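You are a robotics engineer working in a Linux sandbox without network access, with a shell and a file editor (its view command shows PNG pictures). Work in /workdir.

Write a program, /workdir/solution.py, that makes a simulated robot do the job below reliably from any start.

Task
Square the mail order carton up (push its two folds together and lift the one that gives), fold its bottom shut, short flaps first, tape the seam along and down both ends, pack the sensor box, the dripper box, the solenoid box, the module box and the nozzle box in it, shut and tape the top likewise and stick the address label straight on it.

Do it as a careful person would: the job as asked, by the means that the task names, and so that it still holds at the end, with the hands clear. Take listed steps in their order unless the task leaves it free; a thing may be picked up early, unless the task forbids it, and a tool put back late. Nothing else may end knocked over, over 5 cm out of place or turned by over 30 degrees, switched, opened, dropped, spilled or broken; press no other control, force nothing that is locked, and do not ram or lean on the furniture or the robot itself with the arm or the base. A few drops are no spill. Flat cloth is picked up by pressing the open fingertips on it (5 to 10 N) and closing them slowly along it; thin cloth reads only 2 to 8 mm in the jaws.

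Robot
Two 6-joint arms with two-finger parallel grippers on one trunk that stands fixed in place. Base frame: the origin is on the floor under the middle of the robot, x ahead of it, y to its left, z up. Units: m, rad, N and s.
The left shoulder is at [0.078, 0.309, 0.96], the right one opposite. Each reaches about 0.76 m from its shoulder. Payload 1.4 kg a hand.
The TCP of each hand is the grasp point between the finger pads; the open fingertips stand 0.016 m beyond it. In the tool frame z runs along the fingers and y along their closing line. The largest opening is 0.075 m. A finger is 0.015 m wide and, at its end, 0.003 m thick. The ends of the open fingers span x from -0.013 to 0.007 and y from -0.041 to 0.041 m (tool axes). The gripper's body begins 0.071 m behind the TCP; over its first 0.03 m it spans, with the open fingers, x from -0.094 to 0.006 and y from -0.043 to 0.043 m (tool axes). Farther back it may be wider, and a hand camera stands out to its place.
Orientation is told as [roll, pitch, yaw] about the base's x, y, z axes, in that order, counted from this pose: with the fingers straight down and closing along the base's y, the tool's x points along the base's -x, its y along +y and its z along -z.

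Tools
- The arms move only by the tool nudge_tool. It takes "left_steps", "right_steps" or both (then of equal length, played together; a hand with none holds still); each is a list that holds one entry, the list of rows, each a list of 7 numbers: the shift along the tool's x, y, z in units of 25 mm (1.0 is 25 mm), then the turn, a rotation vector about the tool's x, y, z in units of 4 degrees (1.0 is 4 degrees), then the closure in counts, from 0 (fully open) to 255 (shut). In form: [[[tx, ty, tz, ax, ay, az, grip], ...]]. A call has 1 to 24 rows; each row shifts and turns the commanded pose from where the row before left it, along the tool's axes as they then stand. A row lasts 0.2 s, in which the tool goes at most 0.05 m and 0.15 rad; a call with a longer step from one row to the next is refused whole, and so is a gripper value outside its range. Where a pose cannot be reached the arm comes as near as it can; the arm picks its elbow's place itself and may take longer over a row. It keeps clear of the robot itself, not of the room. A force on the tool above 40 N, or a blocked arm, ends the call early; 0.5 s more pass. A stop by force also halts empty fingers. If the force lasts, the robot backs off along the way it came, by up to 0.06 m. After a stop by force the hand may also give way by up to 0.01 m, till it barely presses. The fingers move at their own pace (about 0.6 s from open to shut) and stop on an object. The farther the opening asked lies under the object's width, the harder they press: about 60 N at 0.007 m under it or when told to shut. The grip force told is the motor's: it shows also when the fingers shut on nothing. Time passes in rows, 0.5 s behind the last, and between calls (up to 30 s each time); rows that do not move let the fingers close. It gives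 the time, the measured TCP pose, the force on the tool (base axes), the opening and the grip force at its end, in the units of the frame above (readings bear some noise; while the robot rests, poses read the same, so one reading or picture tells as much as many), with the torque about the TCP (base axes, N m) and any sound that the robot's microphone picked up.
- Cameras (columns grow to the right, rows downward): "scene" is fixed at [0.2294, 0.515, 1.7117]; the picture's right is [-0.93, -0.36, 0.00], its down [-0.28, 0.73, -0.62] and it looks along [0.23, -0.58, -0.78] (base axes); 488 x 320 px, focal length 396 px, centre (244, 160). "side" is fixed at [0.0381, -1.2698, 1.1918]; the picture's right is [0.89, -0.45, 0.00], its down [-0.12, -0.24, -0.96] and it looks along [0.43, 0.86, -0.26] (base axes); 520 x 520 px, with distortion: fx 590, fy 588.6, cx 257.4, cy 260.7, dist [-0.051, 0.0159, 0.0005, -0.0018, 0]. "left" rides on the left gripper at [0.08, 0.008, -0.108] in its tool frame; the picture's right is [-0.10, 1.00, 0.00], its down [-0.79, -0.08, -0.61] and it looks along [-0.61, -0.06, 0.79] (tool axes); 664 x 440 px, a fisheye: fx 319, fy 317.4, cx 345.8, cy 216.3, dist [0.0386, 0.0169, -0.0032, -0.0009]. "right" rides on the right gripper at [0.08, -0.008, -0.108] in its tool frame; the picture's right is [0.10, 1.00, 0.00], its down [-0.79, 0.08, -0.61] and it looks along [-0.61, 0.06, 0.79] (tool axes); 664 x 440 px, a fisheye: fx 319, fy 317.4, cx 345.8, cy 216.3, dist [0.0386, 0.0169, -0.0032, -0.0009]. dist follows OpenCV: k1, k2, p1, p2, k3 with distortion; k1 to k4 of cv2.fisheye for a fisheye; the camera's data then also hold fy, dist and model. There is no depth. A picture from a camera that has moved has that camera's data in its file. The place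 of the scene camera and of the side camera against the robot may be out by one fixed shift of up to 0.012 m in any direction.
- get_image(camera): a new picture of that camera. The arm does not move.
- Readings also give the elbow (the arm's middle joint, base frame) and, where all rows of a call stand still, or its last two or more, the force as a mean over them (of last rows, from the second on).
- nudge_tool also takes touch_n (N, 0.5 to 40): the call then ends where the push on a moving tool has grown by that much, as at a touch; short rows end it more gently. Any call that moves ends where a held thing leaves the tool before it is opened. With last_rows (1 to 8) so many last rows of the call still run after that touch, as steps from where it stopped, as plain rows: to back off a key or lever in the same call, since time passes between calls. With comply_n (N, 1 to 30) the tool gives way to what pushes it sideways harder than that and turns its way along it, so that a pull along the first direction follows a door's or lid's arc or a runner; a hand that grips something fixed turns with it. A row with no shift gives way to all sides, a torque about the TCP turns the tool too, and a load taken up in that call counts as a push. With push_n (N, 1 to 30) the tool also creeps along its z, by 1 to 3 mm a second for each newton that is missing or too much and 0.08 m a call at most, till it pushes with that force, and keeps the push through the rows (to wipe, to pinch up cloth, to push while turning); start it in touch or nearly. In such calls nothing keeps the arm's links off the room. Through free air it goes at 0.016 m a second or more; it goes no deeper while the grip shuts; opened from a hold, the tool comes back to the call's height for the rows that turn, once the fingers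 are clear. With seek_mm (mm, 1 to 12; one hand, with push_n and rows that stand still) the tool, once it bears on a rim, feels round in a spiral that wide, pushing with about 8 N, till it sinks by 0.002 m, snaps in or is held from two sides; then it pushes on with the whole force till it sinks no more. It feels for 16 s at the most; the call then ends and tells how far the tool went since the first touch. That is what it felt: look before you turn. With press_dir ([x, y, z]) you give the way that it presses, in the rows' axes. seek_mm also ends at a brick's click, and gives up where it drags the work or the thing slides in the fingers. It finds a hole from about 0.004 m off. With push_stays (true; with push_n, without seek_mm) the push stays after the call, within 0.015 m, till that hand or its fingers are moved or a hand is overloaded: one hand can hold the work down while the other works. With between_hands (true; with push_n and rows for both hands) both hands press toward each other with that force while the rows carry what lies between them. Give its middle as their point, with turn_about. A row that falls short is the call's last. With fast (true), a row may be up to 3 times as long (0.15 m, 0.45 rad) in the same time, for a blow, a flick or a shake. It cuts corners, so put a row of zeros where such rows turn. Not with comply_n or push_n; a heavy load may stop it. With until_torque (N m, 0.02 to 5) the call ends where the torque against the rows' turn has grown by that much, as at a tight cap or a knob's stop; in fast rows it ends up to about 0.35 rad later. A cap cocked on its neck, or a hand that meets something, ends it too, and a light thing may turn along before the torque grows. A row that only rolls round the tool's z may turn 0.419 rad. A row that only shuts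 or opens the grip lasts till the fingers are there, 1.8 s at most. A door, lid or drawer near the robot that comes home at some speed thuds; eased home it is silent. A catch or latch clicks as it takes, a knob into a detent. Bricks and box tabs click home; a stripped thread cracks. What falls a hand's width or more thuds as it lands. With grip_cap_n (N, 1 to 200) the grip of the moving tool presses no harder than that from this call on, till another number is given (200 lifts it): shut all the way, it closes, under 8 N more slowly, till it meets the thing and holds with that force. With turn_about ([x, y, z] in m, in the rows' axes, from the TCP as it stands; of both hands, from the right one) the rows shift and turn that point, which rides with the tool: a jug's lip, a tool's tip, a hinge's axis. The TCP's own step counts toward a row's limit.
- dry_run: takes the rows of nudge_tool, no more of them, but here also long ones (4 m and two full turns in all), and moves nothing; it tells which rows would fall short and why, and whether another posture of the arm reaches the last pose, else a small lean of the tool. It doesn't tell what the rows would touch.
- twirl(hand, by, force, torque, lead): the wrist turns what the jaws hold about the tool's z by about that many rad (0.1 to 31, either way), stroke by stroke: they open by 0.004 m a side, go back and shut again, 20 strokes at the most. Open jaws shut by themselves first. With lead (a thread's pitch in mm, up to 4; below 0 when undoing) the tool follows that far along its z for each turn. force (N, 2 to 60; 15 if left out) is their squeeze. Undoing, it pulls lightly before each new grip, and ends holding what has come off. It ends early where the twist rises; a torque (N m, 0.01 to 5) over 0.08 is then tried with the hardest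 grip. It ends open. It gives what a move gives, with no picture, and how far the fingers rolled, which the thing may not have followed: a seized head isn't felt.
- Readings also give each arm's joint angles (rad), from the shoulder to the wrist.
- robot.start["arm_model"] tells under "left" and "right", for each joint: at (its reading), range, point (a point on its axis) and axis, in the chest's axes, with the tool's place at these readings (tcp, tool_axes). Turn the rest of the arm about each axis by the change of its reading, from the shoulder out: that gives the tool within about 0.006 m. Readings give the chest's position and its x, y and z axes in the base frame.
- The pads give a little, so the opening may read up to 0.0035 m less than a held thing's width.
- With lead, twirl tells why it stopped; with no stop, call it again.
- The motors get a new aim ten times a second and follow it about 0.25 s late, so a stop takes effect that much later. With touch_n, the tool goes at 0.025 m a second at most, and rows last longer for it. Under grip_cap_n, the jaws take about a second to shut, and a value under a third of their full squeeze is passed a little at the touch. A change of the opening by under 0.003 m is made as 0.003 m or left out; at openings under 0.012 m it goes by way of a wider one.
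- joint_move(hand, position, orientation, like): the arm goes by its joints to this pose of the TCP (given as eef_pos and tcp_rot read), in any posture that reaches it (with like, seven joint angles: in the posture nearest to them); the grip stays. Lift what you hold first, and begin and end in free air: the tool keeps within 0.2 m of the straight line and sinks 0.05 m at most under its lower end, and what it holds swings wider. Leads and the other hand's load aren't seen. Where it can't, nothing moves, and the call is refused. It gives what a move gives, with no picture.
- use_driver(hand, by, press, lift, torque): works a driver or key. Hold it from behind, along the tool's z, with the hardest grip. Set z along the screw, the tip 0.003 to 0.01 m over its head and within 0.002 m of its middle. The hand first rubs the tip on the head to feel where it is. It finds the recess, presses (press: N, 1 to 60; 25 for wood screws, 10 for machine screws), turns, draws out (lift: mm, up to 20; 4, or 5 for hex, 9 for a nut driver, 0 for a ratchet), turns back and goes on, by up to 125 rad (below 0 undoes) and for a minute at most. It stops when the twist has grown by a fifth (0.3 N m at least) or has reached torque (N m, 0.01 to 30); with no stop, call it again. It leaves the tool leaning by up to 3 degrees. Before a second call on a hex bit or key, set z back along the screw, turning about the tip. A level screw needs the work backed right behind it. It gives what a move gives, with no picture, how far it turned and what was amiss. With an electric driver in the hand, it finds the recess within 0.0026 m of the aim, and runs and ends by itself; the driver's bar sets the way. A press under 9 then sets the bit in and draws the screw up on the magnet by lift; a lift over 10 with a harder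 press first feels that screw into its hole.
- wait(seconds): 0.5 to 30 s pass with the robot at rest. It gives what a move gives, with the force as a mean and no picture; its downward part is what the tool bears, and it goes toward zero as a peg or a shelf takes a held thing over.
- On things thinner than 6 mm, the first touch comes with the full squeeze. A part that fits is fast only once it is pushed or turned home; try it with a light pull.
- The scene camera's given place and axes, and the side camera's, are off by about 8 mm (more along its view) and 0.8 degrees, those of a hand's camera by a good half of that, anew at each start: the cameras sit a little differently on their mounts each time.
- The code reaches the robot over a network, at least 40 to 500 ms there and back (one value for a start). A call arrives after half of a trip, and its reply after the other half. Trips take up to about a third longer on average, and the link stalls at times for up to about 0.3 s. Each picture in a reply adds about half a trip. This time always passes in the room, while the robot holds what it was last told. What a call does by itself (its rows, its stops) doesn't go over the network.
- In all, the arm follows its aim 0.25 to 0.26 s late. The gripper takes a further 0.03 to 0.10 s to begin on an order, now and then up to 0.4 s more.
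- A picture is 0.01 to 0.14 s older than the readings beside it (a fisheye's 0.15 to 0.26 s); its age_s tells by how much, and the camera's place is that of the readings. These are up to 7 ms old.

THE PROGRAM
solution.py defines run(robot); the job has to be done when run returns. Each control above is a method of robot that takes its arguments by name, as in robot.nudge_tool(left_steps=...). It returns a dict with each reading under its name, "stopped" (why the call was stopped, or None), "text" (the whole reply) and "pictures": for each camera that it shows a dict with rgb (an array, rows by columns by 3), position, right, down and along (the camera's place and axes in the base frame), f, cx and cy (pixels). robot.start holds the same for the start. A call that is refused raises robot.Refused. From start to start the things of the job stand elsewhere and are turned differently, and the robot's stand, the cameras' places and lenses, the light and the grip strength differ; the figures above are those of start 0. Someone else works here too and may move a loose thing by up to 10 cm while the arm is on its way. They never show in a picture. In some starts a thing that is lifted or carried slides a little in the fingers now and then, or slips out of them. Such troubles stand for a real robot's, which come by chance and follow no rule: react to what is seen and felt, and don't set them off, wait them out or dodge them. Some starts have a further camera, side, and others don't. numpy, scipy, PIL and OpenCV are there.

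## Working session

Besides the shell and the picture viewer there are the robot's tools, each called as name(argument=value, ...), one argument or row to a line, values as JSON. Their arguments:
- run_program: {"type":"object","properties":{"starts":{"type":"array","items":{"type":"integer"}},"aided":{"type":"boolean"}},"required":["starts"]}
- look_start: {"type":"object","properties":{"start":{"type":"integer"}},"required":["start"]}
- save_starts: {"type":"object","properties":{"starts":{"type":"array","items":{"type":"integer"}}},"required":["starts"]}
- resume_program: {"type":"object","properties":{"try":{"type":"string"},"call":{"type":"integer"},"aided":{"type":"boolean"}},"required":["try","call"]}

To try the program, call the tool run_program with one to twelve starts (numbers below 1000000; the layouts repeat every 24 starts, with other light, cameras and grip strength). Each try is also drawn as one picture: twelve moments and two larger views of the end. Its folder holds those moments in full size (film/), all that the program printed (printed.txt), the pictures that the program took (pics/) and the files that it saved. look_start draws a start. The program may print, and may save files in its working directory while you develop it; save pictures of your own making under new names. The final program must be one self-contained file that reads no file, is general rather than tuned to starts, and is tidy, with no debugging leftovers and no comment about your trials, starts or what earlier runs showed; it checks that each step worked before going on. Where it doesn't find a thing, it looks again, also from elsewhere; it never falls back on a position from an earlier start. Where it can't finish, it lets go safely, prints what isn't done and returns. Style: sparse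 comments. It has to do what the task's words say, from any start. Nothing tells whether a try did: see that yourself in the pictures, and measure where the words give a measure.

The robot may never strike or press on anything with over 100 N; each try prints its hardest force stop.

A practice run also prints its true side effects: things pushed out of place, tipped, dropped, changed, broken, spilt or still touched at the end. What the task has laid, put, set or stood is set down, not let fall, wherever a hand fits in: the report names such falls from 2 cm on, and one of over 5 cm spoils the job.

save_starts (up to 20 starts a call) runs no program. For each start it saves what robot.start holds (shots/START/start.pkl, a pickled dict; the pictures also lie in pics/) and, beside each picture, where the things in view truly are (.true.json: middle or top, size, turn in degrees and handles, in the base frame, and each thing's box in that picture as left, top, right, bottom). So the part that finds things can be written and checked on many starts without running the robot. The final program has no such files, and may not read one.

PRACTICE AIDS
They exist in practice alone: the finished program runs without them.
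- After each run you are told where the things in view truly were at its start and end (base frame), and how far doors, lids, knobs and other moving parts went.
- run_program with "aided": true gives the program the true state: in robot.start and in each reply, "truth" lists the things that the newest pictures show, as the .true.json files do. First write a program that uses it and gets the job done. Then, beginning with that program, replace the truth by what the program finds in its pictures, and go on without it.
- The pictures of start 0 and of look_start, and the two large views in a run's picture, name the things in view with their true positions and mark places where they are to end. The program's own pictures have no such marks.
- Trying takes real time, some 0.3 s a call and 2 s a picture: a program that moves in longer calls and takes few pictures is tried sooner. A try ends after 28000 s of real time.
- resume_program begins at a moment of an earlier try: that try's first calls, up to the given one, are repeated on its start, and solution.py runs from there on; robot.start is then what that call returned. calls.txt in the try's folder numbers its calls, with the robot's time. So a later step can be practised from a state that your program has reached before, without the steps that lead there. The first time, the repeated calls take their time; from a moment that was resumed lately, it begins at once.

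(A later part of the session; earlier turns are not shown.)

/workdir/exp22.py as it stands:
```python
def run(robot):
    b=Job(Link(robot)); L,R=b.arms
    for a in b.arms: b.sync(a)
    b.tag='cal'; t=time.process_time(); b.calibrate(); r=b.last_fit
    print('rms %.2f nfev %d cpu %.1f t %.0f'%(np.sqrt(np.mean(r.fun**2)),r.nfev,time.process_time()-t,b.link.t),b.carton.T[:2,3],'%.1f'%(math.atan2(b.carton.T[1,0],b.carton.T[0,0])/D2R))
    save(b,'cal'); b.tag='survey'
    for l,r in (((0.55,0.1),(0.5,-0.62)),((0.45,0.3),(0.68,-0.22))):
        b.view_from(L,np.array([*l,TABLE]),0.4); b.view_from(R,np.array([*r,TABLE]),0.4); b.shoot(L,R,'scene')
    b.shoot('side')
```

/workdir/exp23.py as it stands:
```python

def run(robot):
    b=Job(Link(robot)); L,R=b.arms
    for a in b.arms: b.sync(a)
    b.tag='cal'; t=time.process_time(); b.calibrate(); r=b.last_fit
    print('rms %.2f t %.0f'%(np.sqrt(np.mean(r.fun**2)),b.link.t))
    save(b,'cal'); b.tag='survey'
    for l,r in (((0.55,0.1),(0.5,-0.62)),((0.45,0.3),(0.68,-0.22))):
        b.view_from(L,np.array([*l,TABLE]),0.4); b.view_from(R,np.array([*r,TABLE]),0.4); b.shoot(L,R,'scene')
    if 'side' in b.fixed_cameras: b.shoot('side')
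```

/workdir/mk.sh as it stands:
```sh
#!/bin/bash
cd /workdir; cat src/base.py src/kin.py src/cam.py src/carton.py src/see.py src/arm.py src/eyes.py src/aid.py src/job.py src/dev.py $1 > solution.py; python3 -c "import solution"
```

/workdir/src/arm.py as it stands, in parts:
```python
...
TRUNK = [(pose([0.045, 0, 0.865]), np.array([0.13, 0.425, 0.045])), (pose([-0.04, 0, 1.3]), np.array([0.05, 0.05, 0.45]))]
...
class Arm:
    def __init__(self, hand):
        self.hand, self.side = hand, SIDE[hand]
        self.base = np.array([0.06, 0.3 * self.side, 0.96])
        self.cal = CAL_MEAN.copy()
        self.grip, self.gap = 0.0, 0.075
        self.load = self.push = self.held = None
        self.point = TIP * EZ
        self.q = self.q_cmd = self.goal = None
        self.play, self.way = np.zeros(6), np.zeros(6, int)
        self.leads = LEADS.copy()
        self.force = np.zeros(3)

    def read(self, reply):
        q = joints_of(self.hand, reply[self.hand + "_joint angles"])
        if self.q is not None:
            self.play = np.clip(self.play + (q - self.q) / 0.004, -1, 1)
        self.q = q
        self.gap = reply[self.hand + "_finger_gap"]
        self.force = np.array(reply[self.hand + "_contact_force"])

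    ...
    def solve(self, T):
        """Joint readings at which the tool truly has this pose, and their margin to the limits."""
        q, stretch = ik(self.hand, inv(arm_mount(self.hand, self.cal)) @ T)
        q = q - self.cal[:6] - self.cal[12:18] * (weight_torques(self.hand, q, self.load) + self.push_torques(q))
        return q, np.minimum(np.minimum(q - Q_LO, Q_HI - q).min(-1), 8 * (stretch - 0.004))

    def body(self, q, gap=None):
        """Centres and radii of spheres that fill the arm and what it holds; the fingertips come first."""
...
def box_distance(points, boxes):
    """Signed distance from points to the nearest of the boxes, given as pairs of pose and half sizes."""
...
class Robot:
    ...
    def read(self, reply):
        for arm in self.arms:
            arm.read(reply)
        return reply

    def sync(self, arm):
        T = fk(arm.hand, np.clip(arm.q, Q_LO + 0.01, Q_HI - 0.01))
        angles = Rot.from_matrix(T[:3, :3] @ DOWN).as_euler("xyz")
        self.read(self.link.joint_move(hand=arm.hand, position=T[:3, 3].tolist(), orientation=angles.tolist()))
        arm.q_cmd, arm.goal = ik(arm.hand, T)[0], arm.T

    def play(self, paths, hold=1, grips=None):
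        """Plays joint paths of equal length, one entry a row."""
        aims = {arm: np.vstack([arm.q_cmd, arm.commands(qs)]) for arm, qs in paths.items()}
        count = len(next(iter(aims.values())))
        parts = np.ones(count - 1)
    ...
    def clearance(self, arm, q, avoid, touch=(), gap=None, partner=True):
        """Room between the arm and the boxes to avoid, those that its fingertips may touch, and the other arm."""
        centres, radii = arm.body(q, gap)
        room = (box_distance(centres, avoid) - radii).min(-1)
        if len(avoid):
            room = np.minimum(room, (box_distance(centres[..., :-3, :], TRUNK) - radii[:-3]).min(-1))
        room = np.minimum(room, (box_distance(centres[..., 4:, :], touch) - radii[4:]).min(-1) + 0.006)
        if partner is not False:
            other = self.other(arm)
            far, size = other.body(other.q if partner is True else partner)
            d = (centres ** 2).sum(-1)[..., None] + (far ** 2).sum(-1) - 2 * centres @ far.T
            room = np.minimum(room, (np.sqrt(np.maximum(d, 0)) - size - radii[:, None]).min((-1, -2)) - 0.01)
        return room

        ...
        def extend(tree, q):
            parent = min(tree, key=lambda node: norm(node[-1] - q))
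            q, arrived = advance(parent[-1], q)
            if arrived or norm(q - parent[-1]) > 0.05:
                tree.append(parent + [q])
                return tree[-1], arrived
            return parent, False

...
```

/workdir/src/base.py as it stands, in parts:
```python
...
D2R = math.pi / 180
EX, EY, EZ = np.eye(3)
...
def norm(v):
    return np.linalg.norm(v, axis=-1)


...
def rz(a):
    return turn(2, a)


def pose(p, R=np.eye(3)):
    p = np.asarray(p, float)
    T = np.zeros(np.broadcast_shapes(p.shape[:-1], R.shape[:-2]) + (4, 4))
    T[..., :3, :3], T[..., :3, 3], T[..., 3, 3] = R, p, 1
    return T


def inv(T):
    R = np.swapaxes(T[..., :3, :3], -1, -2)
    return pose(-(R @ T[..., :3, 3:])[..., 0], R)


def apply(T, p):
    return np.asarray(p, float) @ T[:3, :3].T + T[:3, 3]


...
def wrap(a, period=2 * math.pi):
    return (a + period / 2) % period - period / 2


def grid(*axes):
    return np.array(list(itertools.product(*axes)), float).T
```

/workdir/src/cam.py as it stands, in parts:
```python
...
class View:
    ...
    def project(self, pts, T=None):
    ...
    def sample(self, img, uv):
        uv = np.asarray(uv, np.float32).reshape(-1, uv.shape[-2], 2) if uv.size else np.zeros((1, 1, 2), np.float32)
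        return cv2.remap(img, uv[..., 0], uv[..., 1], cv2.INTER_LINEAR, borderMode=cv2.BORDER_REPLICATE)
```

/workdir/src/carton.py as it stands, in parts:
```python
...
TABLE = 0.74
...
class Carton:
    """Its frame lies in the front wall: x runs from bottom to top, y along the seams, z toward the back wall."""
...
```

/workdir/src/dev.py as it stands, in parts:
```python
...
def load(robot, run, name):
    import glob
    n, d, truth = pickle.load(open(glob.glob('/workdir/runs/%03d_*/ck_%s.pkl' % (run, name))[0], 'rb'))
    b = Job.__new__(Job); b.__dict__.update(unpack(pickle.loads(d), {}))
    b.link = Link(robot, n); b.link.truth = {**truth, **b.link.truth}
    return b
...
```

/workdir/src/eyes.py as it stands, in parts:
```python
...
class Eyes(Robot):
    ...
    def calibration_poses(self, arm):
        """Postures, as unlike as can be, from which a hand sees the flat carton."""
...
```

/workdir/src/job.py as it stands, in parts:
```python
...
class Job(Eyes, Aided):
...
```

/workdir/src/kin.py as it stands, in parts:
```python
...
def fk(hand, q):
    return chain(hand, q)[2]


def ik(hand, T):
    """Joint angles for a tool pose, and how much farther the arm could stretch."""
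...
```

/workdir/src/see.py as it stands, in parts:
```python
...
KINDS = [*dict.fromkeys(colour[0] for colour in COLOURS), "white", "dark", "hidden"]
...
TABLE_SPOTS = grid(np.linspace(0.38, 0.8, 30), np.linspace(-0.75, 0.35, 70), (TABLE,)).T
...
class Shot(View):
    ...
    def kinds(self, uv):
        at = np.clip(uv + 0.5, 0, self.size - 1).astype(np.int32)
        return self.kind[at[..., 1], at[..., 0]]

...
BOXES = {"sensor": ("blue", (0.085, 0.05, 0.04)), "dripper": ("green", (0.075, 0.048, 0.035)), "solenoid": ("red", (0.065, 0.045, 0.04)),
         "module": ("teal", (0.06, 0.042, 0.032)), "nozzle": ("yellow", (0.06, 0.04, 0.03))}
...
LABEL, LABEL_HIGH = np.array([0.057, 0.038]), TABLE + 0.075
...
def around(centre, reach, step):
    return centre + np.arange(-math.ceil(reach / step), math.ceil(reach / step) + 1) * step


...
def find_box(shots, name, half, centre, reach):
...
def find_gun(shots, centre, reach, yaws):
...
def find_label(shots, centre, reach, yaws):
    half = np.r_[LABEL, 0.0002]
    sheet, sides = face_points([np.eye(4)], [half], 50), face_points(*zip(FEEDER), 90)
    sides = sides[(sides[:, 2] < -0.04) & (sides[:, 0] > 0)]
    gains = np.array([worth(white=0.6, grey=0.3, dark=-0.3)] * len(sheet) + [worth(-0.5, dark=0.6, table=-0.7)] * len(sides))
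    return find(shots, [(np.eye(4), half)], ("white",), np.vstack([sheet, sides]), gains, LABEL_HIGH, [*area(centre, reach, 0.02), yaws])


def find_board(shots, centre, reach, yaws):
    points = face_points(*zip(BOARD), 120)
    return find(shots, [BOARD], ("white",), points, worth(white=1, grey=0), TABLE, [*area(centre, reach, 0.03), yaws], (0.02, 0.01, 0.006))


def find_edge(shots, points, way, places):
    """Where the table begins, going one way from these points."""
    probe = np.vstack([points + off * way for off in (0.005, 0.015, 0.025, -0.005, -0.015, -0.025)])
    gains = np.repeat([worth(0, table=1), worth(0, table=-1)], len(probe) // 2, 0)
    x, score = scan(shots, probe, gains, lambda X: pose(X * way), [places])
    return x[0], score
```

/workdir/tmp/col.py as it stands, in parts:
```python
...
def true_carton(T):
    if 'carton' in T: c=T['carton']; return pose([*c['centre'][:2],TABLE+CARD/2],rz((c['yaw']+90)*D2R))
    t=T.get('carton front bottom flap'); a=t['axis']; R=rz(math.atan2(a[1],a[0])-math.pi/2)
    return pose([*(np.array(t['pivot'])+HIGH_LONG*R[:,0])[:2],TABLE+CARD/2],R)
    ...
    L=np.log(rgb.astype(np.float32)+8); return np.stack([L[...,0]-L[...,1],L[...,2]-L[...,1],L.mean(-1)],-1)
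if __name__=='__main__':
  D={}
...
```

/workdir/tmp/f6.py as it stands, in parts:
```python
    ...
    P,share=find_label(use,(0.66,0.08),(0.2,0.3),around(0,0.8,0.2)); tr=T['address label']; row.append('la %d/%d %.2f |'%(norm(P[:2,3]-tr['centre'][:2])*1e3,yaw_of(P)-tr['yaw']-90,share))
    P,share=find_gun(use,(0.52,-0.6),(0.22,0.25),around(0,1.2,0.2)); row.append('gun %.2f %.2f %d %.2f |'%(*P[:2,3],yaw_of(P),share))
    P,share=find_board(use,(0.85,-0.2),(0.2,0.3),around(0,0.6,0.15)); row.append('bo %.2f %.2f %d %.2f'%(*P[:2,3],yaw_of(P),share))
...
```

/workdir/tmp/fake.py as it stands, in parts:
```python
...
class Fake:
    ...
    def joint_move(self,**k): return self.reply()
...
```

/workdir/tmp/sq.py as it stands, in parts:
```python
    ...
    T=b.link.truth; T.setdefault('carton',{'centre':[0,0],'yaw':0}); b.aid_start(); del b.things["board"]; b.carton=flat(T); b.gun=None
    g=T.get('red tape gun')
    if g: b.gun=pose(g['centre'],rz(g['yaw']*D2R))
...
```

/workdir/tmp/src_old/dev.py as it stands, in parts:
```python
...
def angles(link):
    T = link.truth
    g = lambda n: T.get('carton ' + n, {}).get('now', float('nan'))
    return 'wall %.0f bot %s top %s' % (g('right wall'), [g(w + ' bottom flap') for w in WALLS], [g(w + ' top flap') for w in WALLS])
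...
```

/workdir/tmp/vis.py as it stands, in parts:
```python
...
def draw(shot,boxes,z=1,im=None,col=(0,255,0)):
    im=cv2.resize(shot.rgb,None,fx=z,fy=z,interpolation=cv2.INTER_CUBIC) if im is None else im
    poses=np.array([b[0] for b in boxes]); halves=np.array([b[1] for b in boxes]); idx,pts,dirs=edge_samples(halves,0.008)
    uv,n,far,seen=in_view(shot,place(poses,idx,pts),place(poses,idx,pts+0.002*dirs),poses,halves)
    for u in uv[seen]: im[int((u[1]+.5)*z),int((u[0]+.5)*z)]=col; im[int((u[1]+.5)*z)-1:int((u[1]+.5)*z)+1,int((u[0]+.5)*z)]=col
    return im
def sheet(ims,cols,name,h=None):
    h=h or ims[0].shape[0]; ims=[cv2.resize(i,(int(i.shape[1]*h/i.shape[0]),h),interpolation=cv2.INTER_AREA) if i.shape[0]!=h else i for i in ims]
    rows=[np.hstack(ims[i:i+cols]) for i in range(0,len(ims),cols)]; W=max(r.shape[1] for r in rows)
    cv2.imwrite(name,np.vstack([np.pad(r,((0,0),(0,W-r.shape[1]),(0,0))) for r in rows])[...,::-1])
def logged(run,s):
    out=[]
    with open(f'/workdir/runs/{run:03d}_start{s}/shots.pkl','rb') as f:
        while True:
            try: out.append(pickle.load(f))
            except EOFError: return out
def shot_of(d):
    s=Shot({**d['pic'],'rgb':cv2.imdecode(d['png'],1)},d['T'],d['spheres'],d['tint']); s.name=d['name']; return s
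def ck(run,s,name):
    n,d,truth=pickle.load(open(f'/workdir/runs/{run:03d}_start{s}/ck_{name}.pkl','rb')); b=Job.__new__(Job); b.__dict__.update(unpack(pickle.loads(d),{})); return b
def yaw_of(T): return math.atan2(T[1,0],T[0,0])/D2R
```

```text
truly, at the start (base frame, m): mail order carton middle [0.526, -0.219, 0.742], turned -82.0 degrees; sensor box middle [0.499, 0.104, 0.76], turned 153.0 degrees; mail order carton inside top [0.481, -0.225, 0.828], turned -82.0 degrees; dripper box middle [0.456, -0.008, 0.757], turned -29.0 degrees; solenoid box middle [0.35, 0.16, 0.76], turned -77.0 degrees; module box middle [0.475, 0.235, 0.756], turned -54.0 degrees; nozzle box middle [0.35, 0.066, 0.755], turned -151.0 degrees; address label middle [0.614, 0.084, 0.815], turned -100.0 degrees; mail order carton left bottom flap middle [0.431, -0.197, 0.749], turned to 0.0 degrees (shut 90.0, open 0.0); mail order carton front bottom flap middle [0.433, -0.233, 0.742], turned to 0.0 degrees (shut 90.0, open 0.0); mail order carton left wall middle [0.52, -0.184, 0.749], turned to 2.0 degrees (shut 90.0, open 0.0); mail order carton back bottom flap middle [0.457, -0.401, 0.752], turned to 0.0 degrees (shut 90.0, open 0.0); mail order carton right bottom flap middle [0.466, -0.435, 0.745], turned to -0.0 degrees (shut 90.0, open 0.0); mail order carton back wall middle [0.55, -0.387, 0.752], turned to 178.0 degrees (shut 90.0, open 0.0); mail order carton left top flap middle [0.609, -0.171, 0.749], turned to 0.0 degrees (shut 90.0, open 0.0); mail order carton front top flap middle [0.618, -0.205, 0.742], turned to 0.0 degrees (shut 90.0, open 0.0)
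truly, at the end (base frame, m): mail order carton middle [0.526, -0.219, 0.742], turned -82.0 degrees; sensor box middle [0.499, 0.104, 0.76], turned 153.0 degrees; mail order carton inside top [0.481, -0.225, 0.828], turned -82.0 degrees; dripper box middle [0.456, -0.008, 0.757], turned -29.0 degrees; solenoid box middle [0.35, 0.16, 0.76], turned -77.0 degrees; module box middle [0.475, 0.235, 0.756], turned -54.0 degrees; nozzle box middle [0.35, 0.066, 0.755], turned -151.0 degrees; address label middle [0.614, 0.084, 0.815], turned -100.0 degrees; mail order carton left wall middle [0.52, -0.184, 0.749], turned to 2.0 degrees (shut 90.0, open 0.0); mail order carton left bottom flap middle [0.431, -0.197, 0.749], turned to 0.0 degrees (shut 90.0, open 0.0); mail order carton left top flap middle [0.609, -0.171, 0.749], turned to 0.0 degrees (shut 90.0, open 0.0); mail order carton front bottom flap middle [0.433, -0.233, 0.742], turned to 0.0 degrees (shut 90.0, open 0.0); mail order carton front top flap middle [0.618, -0.205, 0.742], turned to 0.0 degrees (shut 90.0, open 0.0); mail order carton back wall middle [0.55, -0.387, 0.752], turned to 178.0 degrees (shut 90.0, open 0.0); mail order carton back bottom flap middle [0.457, -0.401, 0.752], turned to 0.0 degrees (shut 90.0, open 0.0); mail order carton back top flap middle [0.643, -0.373, 0.752], turned to 0.0 degrees (shut 90.0, open 0.0)
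truly, parts that move: mail order carton left bottom flap turns from 90 (shut) to 0 (open) degrees: 0 at the start, 0 to 0 on the way, 0 at the end; mail order carton front bottom flap turns from 90 (shut) to 0 (open) degrees: 0 at the start, 0 to 0 on the way, 0 at the end; mail order carton left wall turns from 90 (shut) to 0 (open) degrees: 2 at the start, 2 to 2 on the way, 2 at the end; mail order carton back bottom flap turns from 90 (shut) to 0 (open) degrees: 0 at the start, 0 to 0 on the way, 0 at the end; mail order carton right bottom flap turns from 90 (shut) to 0 (open) degrees: -0 at the start, -0 to -0 on the way, -0 at the end; mail order carton back wall turns from 90 (shut) to 0 (open) degrees: 178 at the start, 178 to 178 on the way, 178 at the end; mail order carton left top flap turns from 90 (shut) to 0 (open) degrees: 0 at the start, 0 to 0 on the way, 0 at the end; mail order carton front top flap turns from 90 (shut) to 0 (open) degrees: 0 at the start, 0 to 0 on the way, 0 at the end
first flat 0.9649122807017544
rms 0.72 t 119
checkpoint cal call 65

start 11: the program crashed; ended at 92 s after 44 calls; force stops 0; side effects: none; picture: runs/062_start11/film.png
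truly, at the start (base frame, m): mail order carton middle [0.459, -0.104, 0.742], turned -93.0 degrees; sensor box middle [0.457, 0.218, 0.76], turned 141.0 degrees; mail order carton inside top [0.415, -0.102, 0.828], turned -93.0 degrees; dripper box middle [0.479, 0.103, 0.757], turned -106.0 degrees; solenoid box middle [0.421, 0.32, 0.76], turned -122.0 degrees; module box middle [0.375, 0.075, 0.756], turned 104.0 degrees; nozzle box middle [0.56, 0.21, 0.755], turned -112.0 degrees; address label middle [0.671, 0.084, 0.815], turned -81.0 degrees; mail order carton front bottom flap middle [0.366, -0.1, 0.742], turned to 0.0 degrees (shut 90.0, open 0.0); mail order carton left bottom flap middle [0.371, -0.065, 0.749], turned to 0.0 degrees (shut 90.0, open 0.0); mail order carton back bottom flap middle [0.358, -0.27, 0.752], turned to 0.0 degrees (shut 90.0, open 0.0); mail order carton left wall middle [0.461, -0.069, 0.749], turned to 2.0 degrees (shut 90.0, open 0.0); mail order carton right bottom flap middle [0.36, -0.305, 0.745], turned to -0.0 degrees (shut 90.0, open 0.0); mail order carton back wall middle [0.452, -0.274, 0.752], turned to 178.0 degrees (shut 90.0, open 0.0); mail order carton right wall middle [0.45, -0.309, 0.745], turned to 2.0 degrees (shut 90.0, open 0.0); mail order carton left top flap middle [0.551, -0.073, 0.749], turned to 0.0 degrees (shut 90.0, open 0.0)
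truly, at the end (base frame, m): mail order carton middle [0.459, -0.104, 0.742], turned -93.0 degrees; sensor box middle [0.457, 0.218, 0.76], turned 141.0 degrees; mail order carton inside top [0.415, -0.102, 0.828], turned -93.0 degrees; dripper box middle [0.479, 0.103, 0.757], turned -106.0 degrees; solenoid box middle [0.421, 0.32, 0.76], turned -122.0 degrees; module box middle [0.375, 0.075, 0.756], turned 104.0 degrees; nozzle box middle [0.56, 0.21, 0.755], turned -112.0 degrees; address label middle [0.671, 0.084, 0.815], turned -81.0 degrees; mail order carton back bottom flap middle [0.358, -0.27, 0.752], turned to 0.0 degrees (shut 90.0, open 0.0); mail order carton right bottom flap middle [0.36, -0.305, 0.745], turned to -0.0 degrees (shut 90.0, open 0.0); mail order carton back wall middle [0.452, -0.274, 0.752], turned to 178.0 degrees (shut 90.0, open 0.0); mail order carton right wall middle [0.45, -0.309, 0.745], turned to 2.0 degrees (shut 90.0, open 0.0); mail order carton front bottom flap middle [0.366, -0.1, 0.742], turned to 0.0 degrees (shut 90.0, open 0.0); mail order carton left bottom flap middle [0.371, -0.065, 0.749], turned to 0.0 degrees (shut 90.0, open 0.0); mail order carton back top flap middle [0.546, -0.278, 0.752], turned to 0.0 degrees (shut 90.0, open 0.0); mail order carton right top flap middle [0.54, -0.313, 0.745], turned to -0.0 degrees (shut 90.0, open 0.0)
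truly, parts that move: mail order carton front bottom flap turns from 90 (shut) to 0 (open) degrees: 0 at the start, 0 to 0 on the way, 0 at the end; mail order carton left bottom flap turns from 90 (shut) to 0 (open) degrees: 0 at the start, 0 to 0 on the way, 0 at the end; mail order carton back bottom flap turns from 90 (shut) to 0 (open) degrees: 0 at the start, 0 to 0 on the way, 0 at the end; mail order carton left wall turns from 90 (shut) to 0 (open) degrees: 2 at the start, 2 to 2 on the way, 2 at the end; mail order carton right bottom flap turns from 90 (shut) to 0 (open) degrees: -0 at the start, -0 to -0 on the way, -0 at the end; mail order carton back wall turns from 90 (shut) to 0 (open) degrees: 178 at the start, 178 to 178 on the way, 178 at the end; mail order carton right wall turns from 90 (shut) to 0 (open) degrees: 2 at the start, 2 to 2 on the way, 2 at the end; mail order carton left top flap turns from 90 (shut) to 0 (open) degrees: 0 at the start, 0 to 0 on the way, 0 at the end
first flat 0.9585798816568047
stopped: None ["right hand out of reach, approached as far as the arm can: row 12 (row 12: the arm would meet the robot's body; short by 0.004 m and 0.052 rad)"]
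Traceback (most recent call last):
  File "solution.py", line 2024, in run
    b.tag='cal'; t=time.process_time(); b.calibrate(); r=b.last_fit
                                        ~~~~~~~~~~~^^
  File "solution.py", line 1067, in calibrate
    watched = [self.watch_flat(arm) for arm in self.arms]
               ~~~~~~~~~~~~~~~^^^^^
  File "solution.py", line 1022, in watch_flat
    self.reach(arm, T, 0.075, hold=2)
    ~~~~~~~~~~^^^^^^^^^^^^^^^^^^^^^^^
  File "solution.py", line 947, in reach
    return self.go(arm, T, self.everything(without), gap, hold=hold)
           ~~~~~~~^^^^^^^^^^^^^^^^^^^^^^^^^^^^^^^^^^^^^^^^^^^^^^^^^^
  File "solution.py", line 873, in go
    return self.play({arm: np.array([np.interp(at, length, joint) for joint in path.T]).T}, hold,
           ~~~~~~~~~^^^^^^^^^^^^^^^^^^^^^^^^^^^^^^^^^^^^^^^^^^^^^^^^^^^^^^^^^^^^^^^^^^^^^^^^^^^^^
  File "solution.py", line 728, in play
    raise Failed("a move was stopped")
<run_path>.Failed: a move was stopped
```

```bash
cd /workdir && ls runs/062_start1; tail -n 3 runs/062_start1/calls.txt | cut -c1-300; cat > tmp/g1.py <<'E'
import sys; sys.path.insert(0,'/workdir/tmp')
from vis import *
import types
for s in (1,4,7,8,11):
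    D=logged(62,s); st=pickle.load(open(f'shots/{s}/start.pkl','rb')); b=Job(types.SimpleNamespace(start=st))
    d=D[-1]; b.carton=Carton(*d['carton']); R=b.right
    rs=[x for x in D if x['name']=='right']
    print(s,len(rs),d['name'],'L',d['states']['left'][0].round(2))
    b.left.q=d['states']['left'][0]
    first=[x for x in D if x['name']=='left'][-1]; R.q=first['states']['right'][0]
    P=b.calibration_poses(R); Q=R.solve(P)[0]; k=len(rs)
    print('   now',d['states']['right'][0].round(2),'prev',Q[k-1].round(2),'next',Q[k].round(2))
    qs=Q[k-1]+(Q[k]-Q[k-1])*np.linspace(0,1,8)[:,None]; c,r=R.body(qs); dd=box_distance(c[:,:-3],TRUNK)-r[:-3]
    print('   trunk room',dd.min(1),'tcp',fk('right',Q[k])[:3,3])
    hand=c[:,:28]; up=c[:,-3:]; print('   hand-upper',(norm(hand[:,:,None]-up[:,None])-r[:28,None]-0.045).min((1,2)), 'hand-base',(norm(hand-[0.06,-0.3,0.95])-r[:28]).min(1))
E
python3 tmp/g1.py
```

```text
calls.txt
film
film.png
pics
printed.txt
shots.pkl
solution.py
40 67.7 s get_image
41 71.0 s nudge_tool
42 71.8 s joint_move
1 3 right L [ 0.6   0.01  0.23 -0.4  -0.02 -0.  ]
   now [ 0.76 -0.44  0.85 -0.72  0.68 -0.19] prev [ 0.76 -0.44  0.85 -0.71  0.68 -0.19] next [ 0.76 -1.31  0.96 -0.38  0.66 -1.67]
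   trunk room [0.049 0.055 0.06  0.068 0.076 0.084 0.085 0.065] tcp [ 0.224 -0.332  1.036]
   hand-upper [0.018 0.033 0.055 0.081 0.078 0.075 0.068 0.052] hand-base [0.087 0.108 0.126 0.116 0.111 0.106 0.093 0.075]
4 8 right L [ 0.6   0.02  0.23 -0.4  -0.01 -0.01]
   now [-1.49  0.09  0.64 -0.22 -1.02  1.94] prev [-1.49  0.1   0.64 -0.22 -1.02  1.93] next [ 0.58 -1.32  0.98 -0.43  0.59 -1.76]
   trunk room [0.069 0.056 0.047 0.015 0.017 0.02  0.045 0.067] tcp [ 0.225 -0.346  1.036]
   hand-upper [ 0.092  0.086  0.061  0.024 -0.02   0.046  0.056  0.057] hand-base [0.164 0.137 0.115 0.094 0.073 0.071 0.082 0.079]
7 7 right L [ 0.6   0.02  0.23 -0.39 -0.02 -0.  ]
   now [ 0.35 -0.78  0.85 -0.71  0.14 -1.85] prev [ 0.35 -0.76  0.85 -0.71  0.14 -1.86] next [-0.49 -0.23  0.96 -0.96 -0.75  0.86]
   trunk room [0.093 0.079 0.063 0.057 0.043 0.052 0.05  0.05 ] tcp [ 0.296 -0.269  0.923]
   hand-upper [0.117 0.119 0.119 0.077 0.041 0.028 0.046 0.081] hand-base [0.153 0.155 0.148 0.112 0.069 0.066 0.104 0.153]
8 7 right L [ 0.6   0.01  0.24 -0.38 -0.01 -0.01]
   now [-0.33 -0.46  0.9  -0.75 -0.47 -1.66] prev [-0.33 -0.45  0.89 -0.75 -0.47 -1.65] next [ 0.22 -0.9   0.83 -0.41 -0.03  0.05]
   trunk room [0.048 0.047 0.042 0.037 0.031 0.031 0.036 0.043] tcp [ 0.181 -0.265  0.967]
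   hand-upper [ 0.114  0.112  0.1    0.08   0.044  0.01  -0.016 -0.023] hand-base [0.153 0.138 0.126 0.119 0.093 0.071 0.061 0.063]
11 4 right L [ 0.61  0.02  0.25 -0.41 -0.01  0.  ]
   now [ 0.74 -0.05  0.61 -0.87  0.49 -0.48] prev [ 0.75 -0.05  0.6  -0.86  0.5  -0.46] next [ 0.96 -1.32  0.97 -0.4   0.62 -1.72]
   trunk room [0.085 0.085 0.09  0.095 0.099 0.101 0.093 0.074] tcp [ 0.228 -0.29   1.036]
   hand-upper [0.096 0.1   0.109 0.12  0.105 0.093 0.077 0.054] hand-base [0.172 0.178 0.185 0.163 0.146 0.128 0.104 0.076]
```

```bash
cd /workdir && python3 - <<'E'
s=open('src/arm.py').read()
s=s.replace('''            room = np.minimum(room, (box_distance(centres[..., :-3, :], TRUNK) - radii[:-3]).min(-1))
''','''            hand, size = centres[..., :-11, :], radii[:-11]
            own = np.minimum(norm(hand - arm.base + 0.01 * EZ) - 0.078, norm(hand[..., None, :] - centres[..., None, -3:, :]).min(-1) - 0.04)
            room = np.min([room, (own - size).min(-1), (box_distance(centres[..., :-3, :], TRUNK) - radii[:-3]).min(-1)], 0)
''')
s=s.replace('''        self.read(self.link.joint_move(hand=arm.hand, position=T[:3, 3].tolist(), orientation=angles.tolist()))
        arm.q_cmd, arm.goal = ik(arm.hand, T)[0], arm.T
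''','''        try:
            self.read(self.link.joint_move(hand=arm.hand, position=T[:3, 3].tolist(), orientation=angles.tolist()))
            arm.q_cmd, arm.synced = ik(arm.hand, T)[0], True
        except self.link.Refused:
            arm.q_cmd, arm.synced = arm.q + arm.leads[arm.way, np.arange(6)] / 2, False
        arm.goal = arm.T
''')
s=s.replace('''        self.q = self.q_cmd = self.goal = None
''','''        self.q = self.q_cmd = self.goal = None
        self.synced = False
''')
open('src/arm.py','w').write(s)
E
./mk.sh exp23.py
cat > tmp/g2.py <<'E'
import sys; sys.path.insert(0,'/workdir/tmp')
from vis import *
import time
def tru(D):
    T={}
    for d in D:
        for t in d['truth'] or []: T[t['name'].replace('mail order ','')]=t
    return T
if __name__=='__main__':
  for s in (0,2,3,5,6,9,10):
    D=logged(62,s); b=ck(62,s,'cal'); T=tru(D); G=b.carton.T@inv(true_carton(T))
    shots=[shot_of(d) for d in D if d['tag']=='survey' and d['name']!='side']; t0=time.process_time(); out=[]
    for n,(col,size) in BOXES.items():
        P,sh=find_box(shots,n,np.array(size)/2,(0.56,0.05),(0.3,0.45)); t=T[n+' box']; Q=G@pose(t['centre'],rz(t['yaw']*D2R))
        out.append('%s %.2f %.0f %.0f'%(n[:3],sh,norm(P[:2,3]-Q[:2,3])*1e3,wrap(yaw_of(P)-yaw_of(Q),180)))
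    P,sh=find_label(shots,(0.66,0.08),(0.2,0.3),around(0,0.8,0.2)); t=T['address label']; Q=G@pose(t['centre'],rz((t['yaw']+90)*D2R)); out.append('lab %.2f %.0f %.0f'%(sh,norm(P[:2,3]-Q[:2,3])*1e3,wrap(yaw_of(P)-yaw_of(Q),360)))
    P,sh=find_gun(shots,(0.52,-0.6),(0.22,0.25),around(0,1.2,0.2)); t=T.get('red tape gun')
    if t: Q=G@pose(t['centre'],rz(t['yaw']*D2R)); out.append('gun %.2f %.0f %.0f'%(sh,norm(P[:2,3]-Q[:2,3])*1e3,wrap(yaw_of(P)-yaw_of(Q),360)))
    else: out.append('gun %.2f'%sh)
    P,sh=find_board(shots,(0.85,-0.2),(0.2,0.3),around(0,0.6,0.15)); out.append('board %.2f %s %.0f'%(sh,P[:2,3].round(2),yaw_of(P)))
    e=find_edge(shots,grid((0,),np.linspace(-0.75,0.3,40),(TABLE,)).T,EX,np.arange(0.15,0.5,0.01)); r=find_edge(shots,grid(np.linspace(0.4,0.8,20),(0,),(TABLE,)).T,-EY,np.arange(-0.8,-0.2,0.01))
    print(s,' | '.join(out),'edge %.3f %.1f rim %.3f %.1f'%(*e,*r),'cpu %.1f'%(time.process_time()-t0))
    if s==5: sheet([x.rgb for x in shots[:2]+shots[3:5]],2,'tmp/o.png')
E
python3 tmp/g2.py
```

```text
0 sen 0.35 13 25 | dri 0.94 1 0 | sol 0.90 2 0 | mod 0.72 1 -0 | noz 0.78 3 -1 | lab 0.87 1 0 | gun 0.88 0 0 | board 0.71 [ 0.86 -0.32] -0 edge 0.343 1.3 rim -0.397 1.4 cpu 1.0
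2 sen 0.83 2 -0 | dri 0.95 2 -0 | sol 0.89 3 1 | mod 0.81 3 0 | noz 0.91 2 -0 | lab 0.88 2 1 | gun 0.89 2 1 | board 0.81 [ 0.8  -0.21] -8 edge 0.305 0.9 rim -0.452 1.5 cpu 1.0
3 sen 0.65 3 -3 | dri 0.62 0 2 | sol 0.77 2 1 | mod 0.73 2 1 | noz 0.75 1 -1 | lab 0.64 1 -3 | gun 0.82 1 0 | board 0.80 [ 0.87 -0.38] -0 edge 0.353 1.4 rim -0.337 1.5 cpu 1.0
5 sen 0.75 3 0 | dri 0.86 4 -1 | sol 0.73 4 -1 | mod 0.82 5 -0 | noz 0.75 6 -1 | lab 0.34 292 54 | gun 0.77 2 1 | board 0.80 [ 0.8  -0.21] -3 edge 0.298 1.4 rim -0.410 1.4 cpu 1.0
6 sen 0.84 3 -0 | dri 0.86 2 0 | sol 0.92 3 0 | mod 0.77 2 1 | noz 0.81 4 1 | lab 0.89 2 0 | gun 0.92 3 1 | board 0.74 [ 0.81 -0.25] -1 edge 0.308 0.8 rim -0.500 1.4 cpu 1.0
9 sen 0.71 1 -1 | dri 0.89 3 -2 | sol 0.68 2 -1 | mod 0.74 2 -3 | noz 0.71 3 -4 | lab 0.79 1 -1 | gun 0.79 4 1 | board 0.77 [ 0.75 -0.22] -5 edge 0.258 1.2 rim -0.445 1.1 cpu 1.0
10 sen 0.62 3 -1 | dri 0.75 1 -0 | sol 0.37 8 -4 | mod 0.40 5 -5 | noz 0.54 3 -2 | lab 0.06 351 6 | gun 0.79 5 1 | board 0.81 [ 0.75 -0.25] 2 edge 0.253 1.4 rim -0.405 1.0 cpu 1.0
```

View /workdir/tmp/o.png

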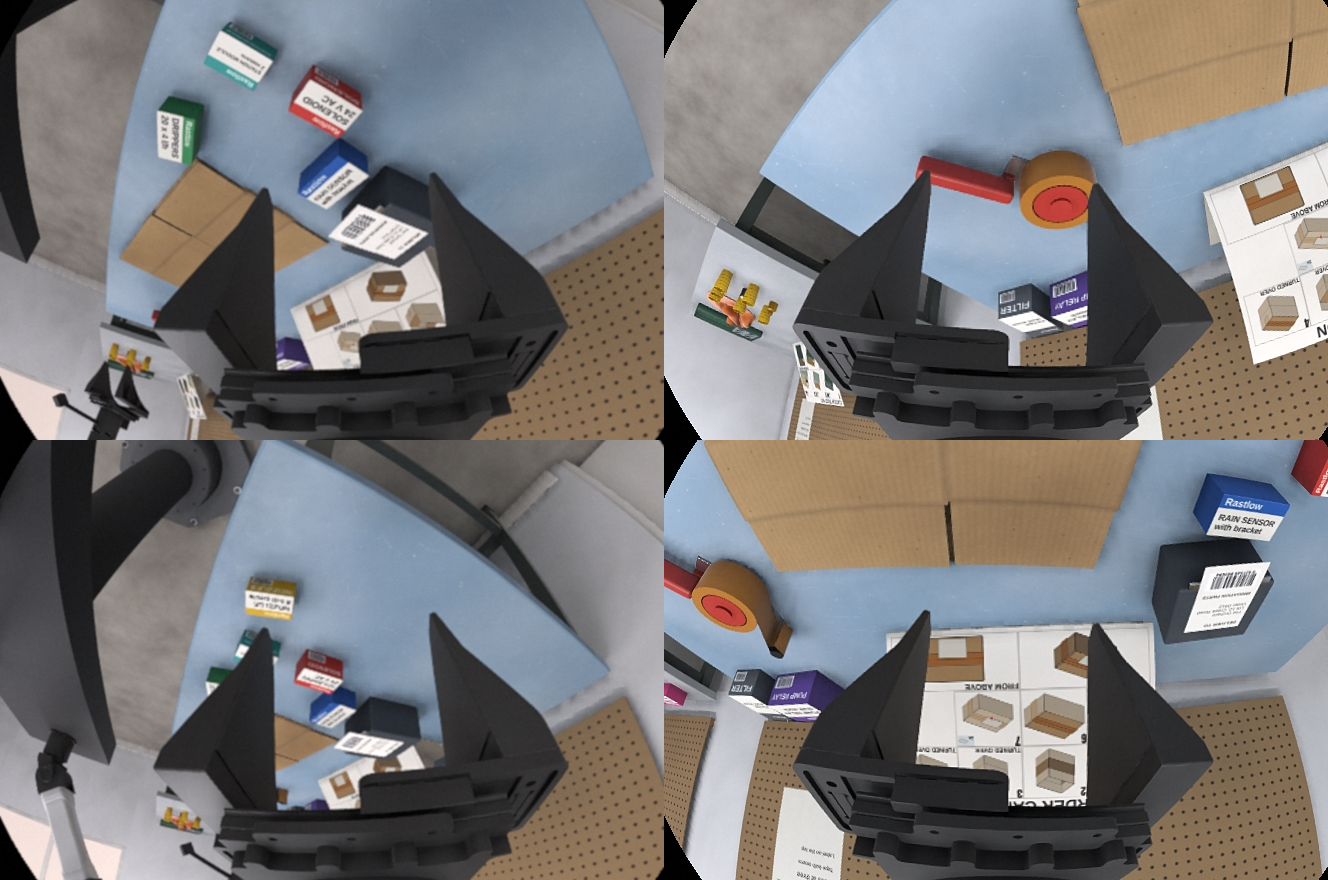

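```bash
cd /workdir && cat > tmp/g3.py <<'E'
from g2 import *
s=int(sys.argv[1]); D=logged(62,s); b=ck(62,s,'cal'); T=tru(D); G=b.carton.T@inv(true_carton(T))
shots=[shot_of(d) for d in D if d['tag']=='survey' and d['name']!='side']
B=[(G@pose(T[n+' box']['centre'],rz(T[n+' box']['yaw']*D2R)),np.array(v[1])/2) for n,v in BOXES.items()]
t=T['address label']; B.append((G@pose(t['centre'],rz((t['yaw']+90)*D2R)),np.r_[LABEL,0.0002]))
ims=[]
for k in (0,2,3): ims+=[draw(shots[k],B,1),PAL[shots[k].kind]]
sheet(ims,2,'tmp/o.png',400)
E
PYTHONPATH=tmp python3 tmp/g3.py 10
```

```text
Traceback (most recent call last):
  File "/workdir/tmp/g3.py", line 1, in <module>
    from g2 import *
  File "/workdir/tmp/g2.py", line 2, in <module>
    from vis import *
  File "/workdir/tmp/vis.py", line 2, in <module>
    from col import *
  File "/workdir/tmp/col.py", line 3, in <module>
    from solution import *
  File "/workdir/solution.py", line 4, in <module>
    import cv2
ModuleNotFoundError: No module named 'cv2'
```

View /workdir/tmp/o.png

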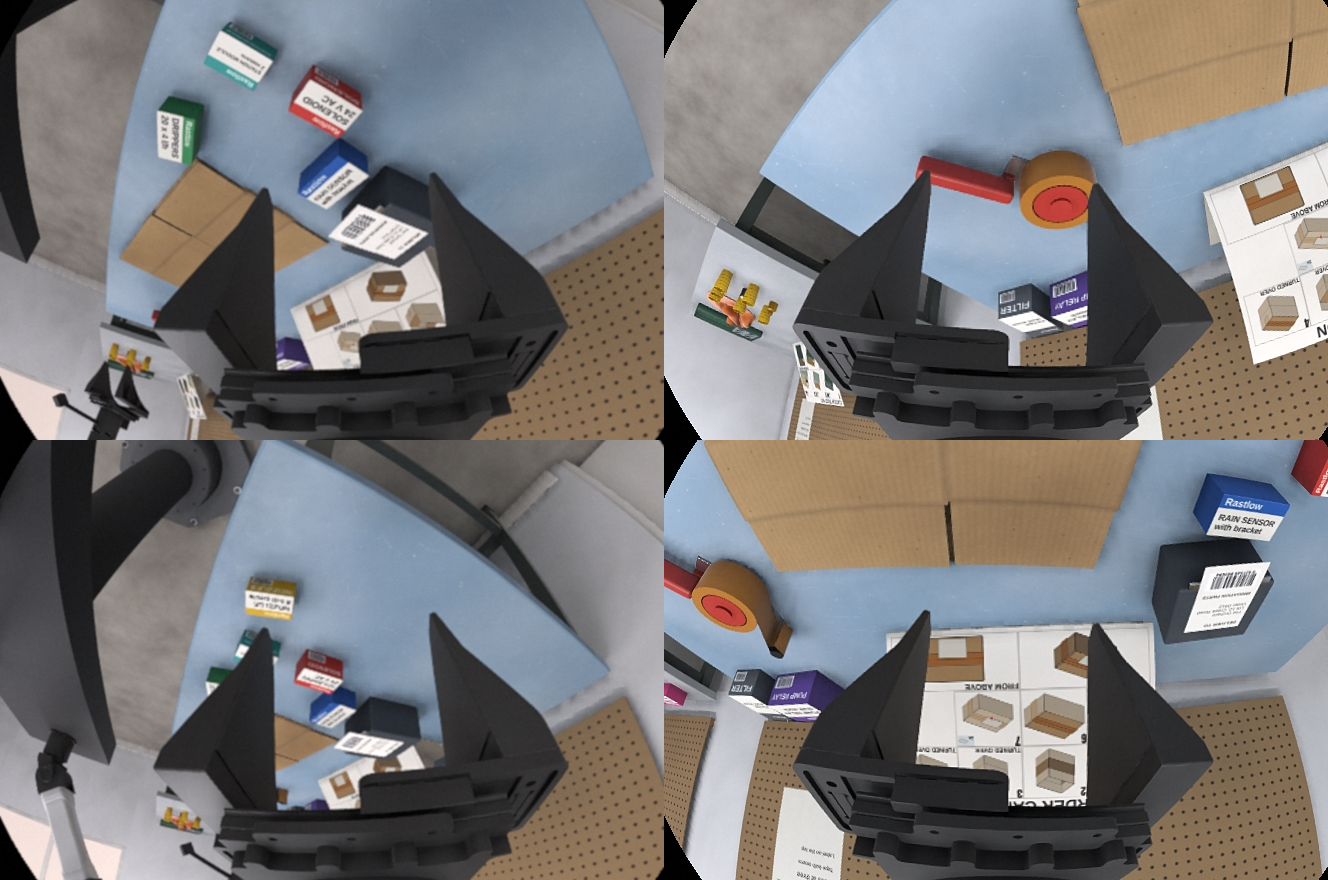

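```bash
cd /workdir && python3 tmp/g3.py 10
```

```text
(no output)
```

View /workdir/tmp/o.png

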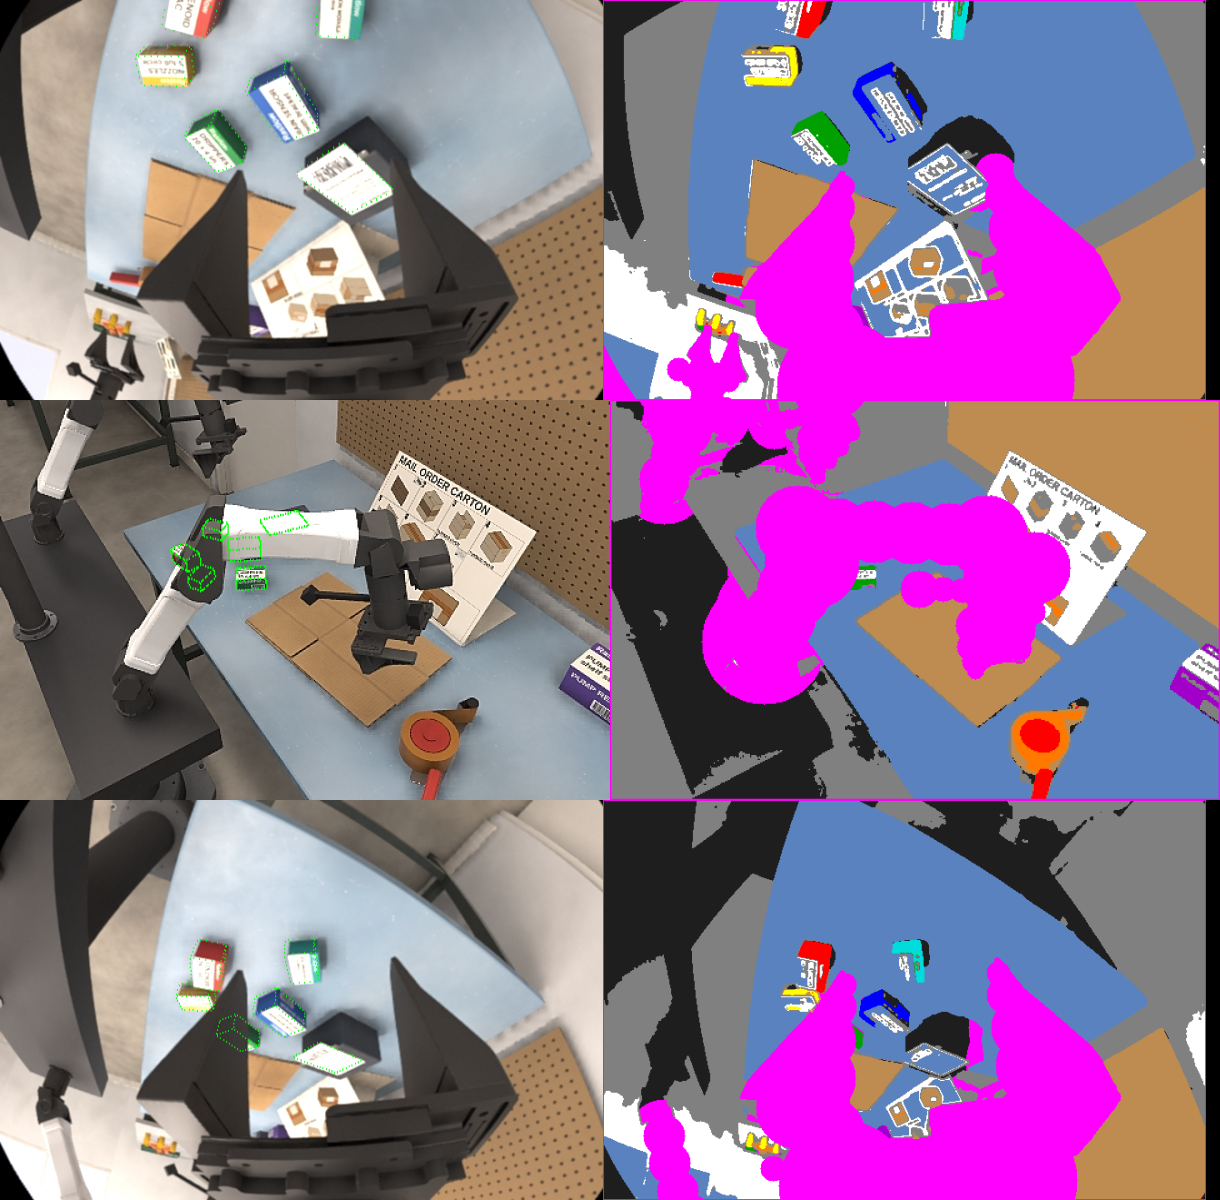

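```bash
cd /workdir && cat > tmp/g4.py <<'E'
from g2 import *
from scipy.cluster.vq import kmeans2
A={}
for s in (0,2,3,5,6,9,10):
    D=logged(62,s); b=ck(62,s,'cal'); T=tru(D); G=b.carton.T@inv(true_carton(T))
    for d in D:
        if d['tag']!='survey' or d['name'] not in ('left',): continue
        sh=shot_of(d)
        for n,v in BOXES.items():
            P=G@pose(T[n+' box']['centre'],rz(T[n+' box']['yaw']*D2R)); h=np.array(v[1])/2
            for y in (-0.75,0.75):
                uv=sh.project(apply(P,grid(np.linspace(-.85,.85,20),(y,),(1,)).T*h))
                if (sh.kinds(uv)==len(KINDS)-1).any(): continue
                t=sh.sample(sh.tone,uv)[0]; k=np.argsort(t[:,2])[:8]
                A.setdefault((n,y),[]).append(np.median(t[k],0))
        uv=sh.project(TABLE_SPOTS); t=sh.sample(sh.tone,uv)[0][sh.kinds(uv)==0]; A.setdefault('table',[]).extend(t[::5])
for k,v in A.items(): print(k,len(v),*[np.percentile(v,p,0).round(2) for p in (2,50,98)])
E
python3 tmp/g4.py
```

```text
('sensor', -0.75) 10 [ 0.08 -0.14  0.16] [ 0.14 -0.13  0.34] [ 0.15 -0.08  0.44]
('sensor', 0.75) 12 [-0.47  0.38 -0.54] [-0.38  0.45 -0.42] [-0.27  0.49 -0.28]
('solenoid', -0.75) 10 [ 0.08 -0.14  0.03] [ 0.15 -0.13  0.22] [ 0.15 -0.06  0.33]
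('solenoid', 0.75) 9 [ 0.7  -0.21 -0.65] [ 1.19 -0.19 -0.51] [ 1.29 -0.06 -0.27]
('module', -0.75) 9 [ 0.06 -0.14  0.19] [ 0.14 -0.14  0.39] [ 0.16 -0.05  0.51]
('module', 0.75) 9 [-0.81 -0.13 -0.4 ] [-0.71 -0.12 -0.24] [-0.32 -0.08 -0.1 ]
('nozzle', -0.75) 11 [ 0.07 -0.14  0.02] [ 0.14 -0.13  0.19] [ 0.15 -0.07  0.3 ]
('nozzle', 0.75) 12 [ 0.12 -1.56 -0.42] [ 0.35 -1.29 -0.22] [ 0.37 -0.42 -0.01]
table 1869 [-0.04 -0.05 -0.4 ] [ 0. -0.  0.] [0.06 0.03 0.19]
('dripper', -0.75) 9 [ 0.08 -0.14 -0.05] [ 0.15 -0.13  0.27] [ 0.15 -0.07  0.49]
('dripper', 0.75) 8 [-0.69 -0.58 -0.6 ] [-0.57 -0.52 -0.4 ] [-0.42 -0.37 -0.32]
```

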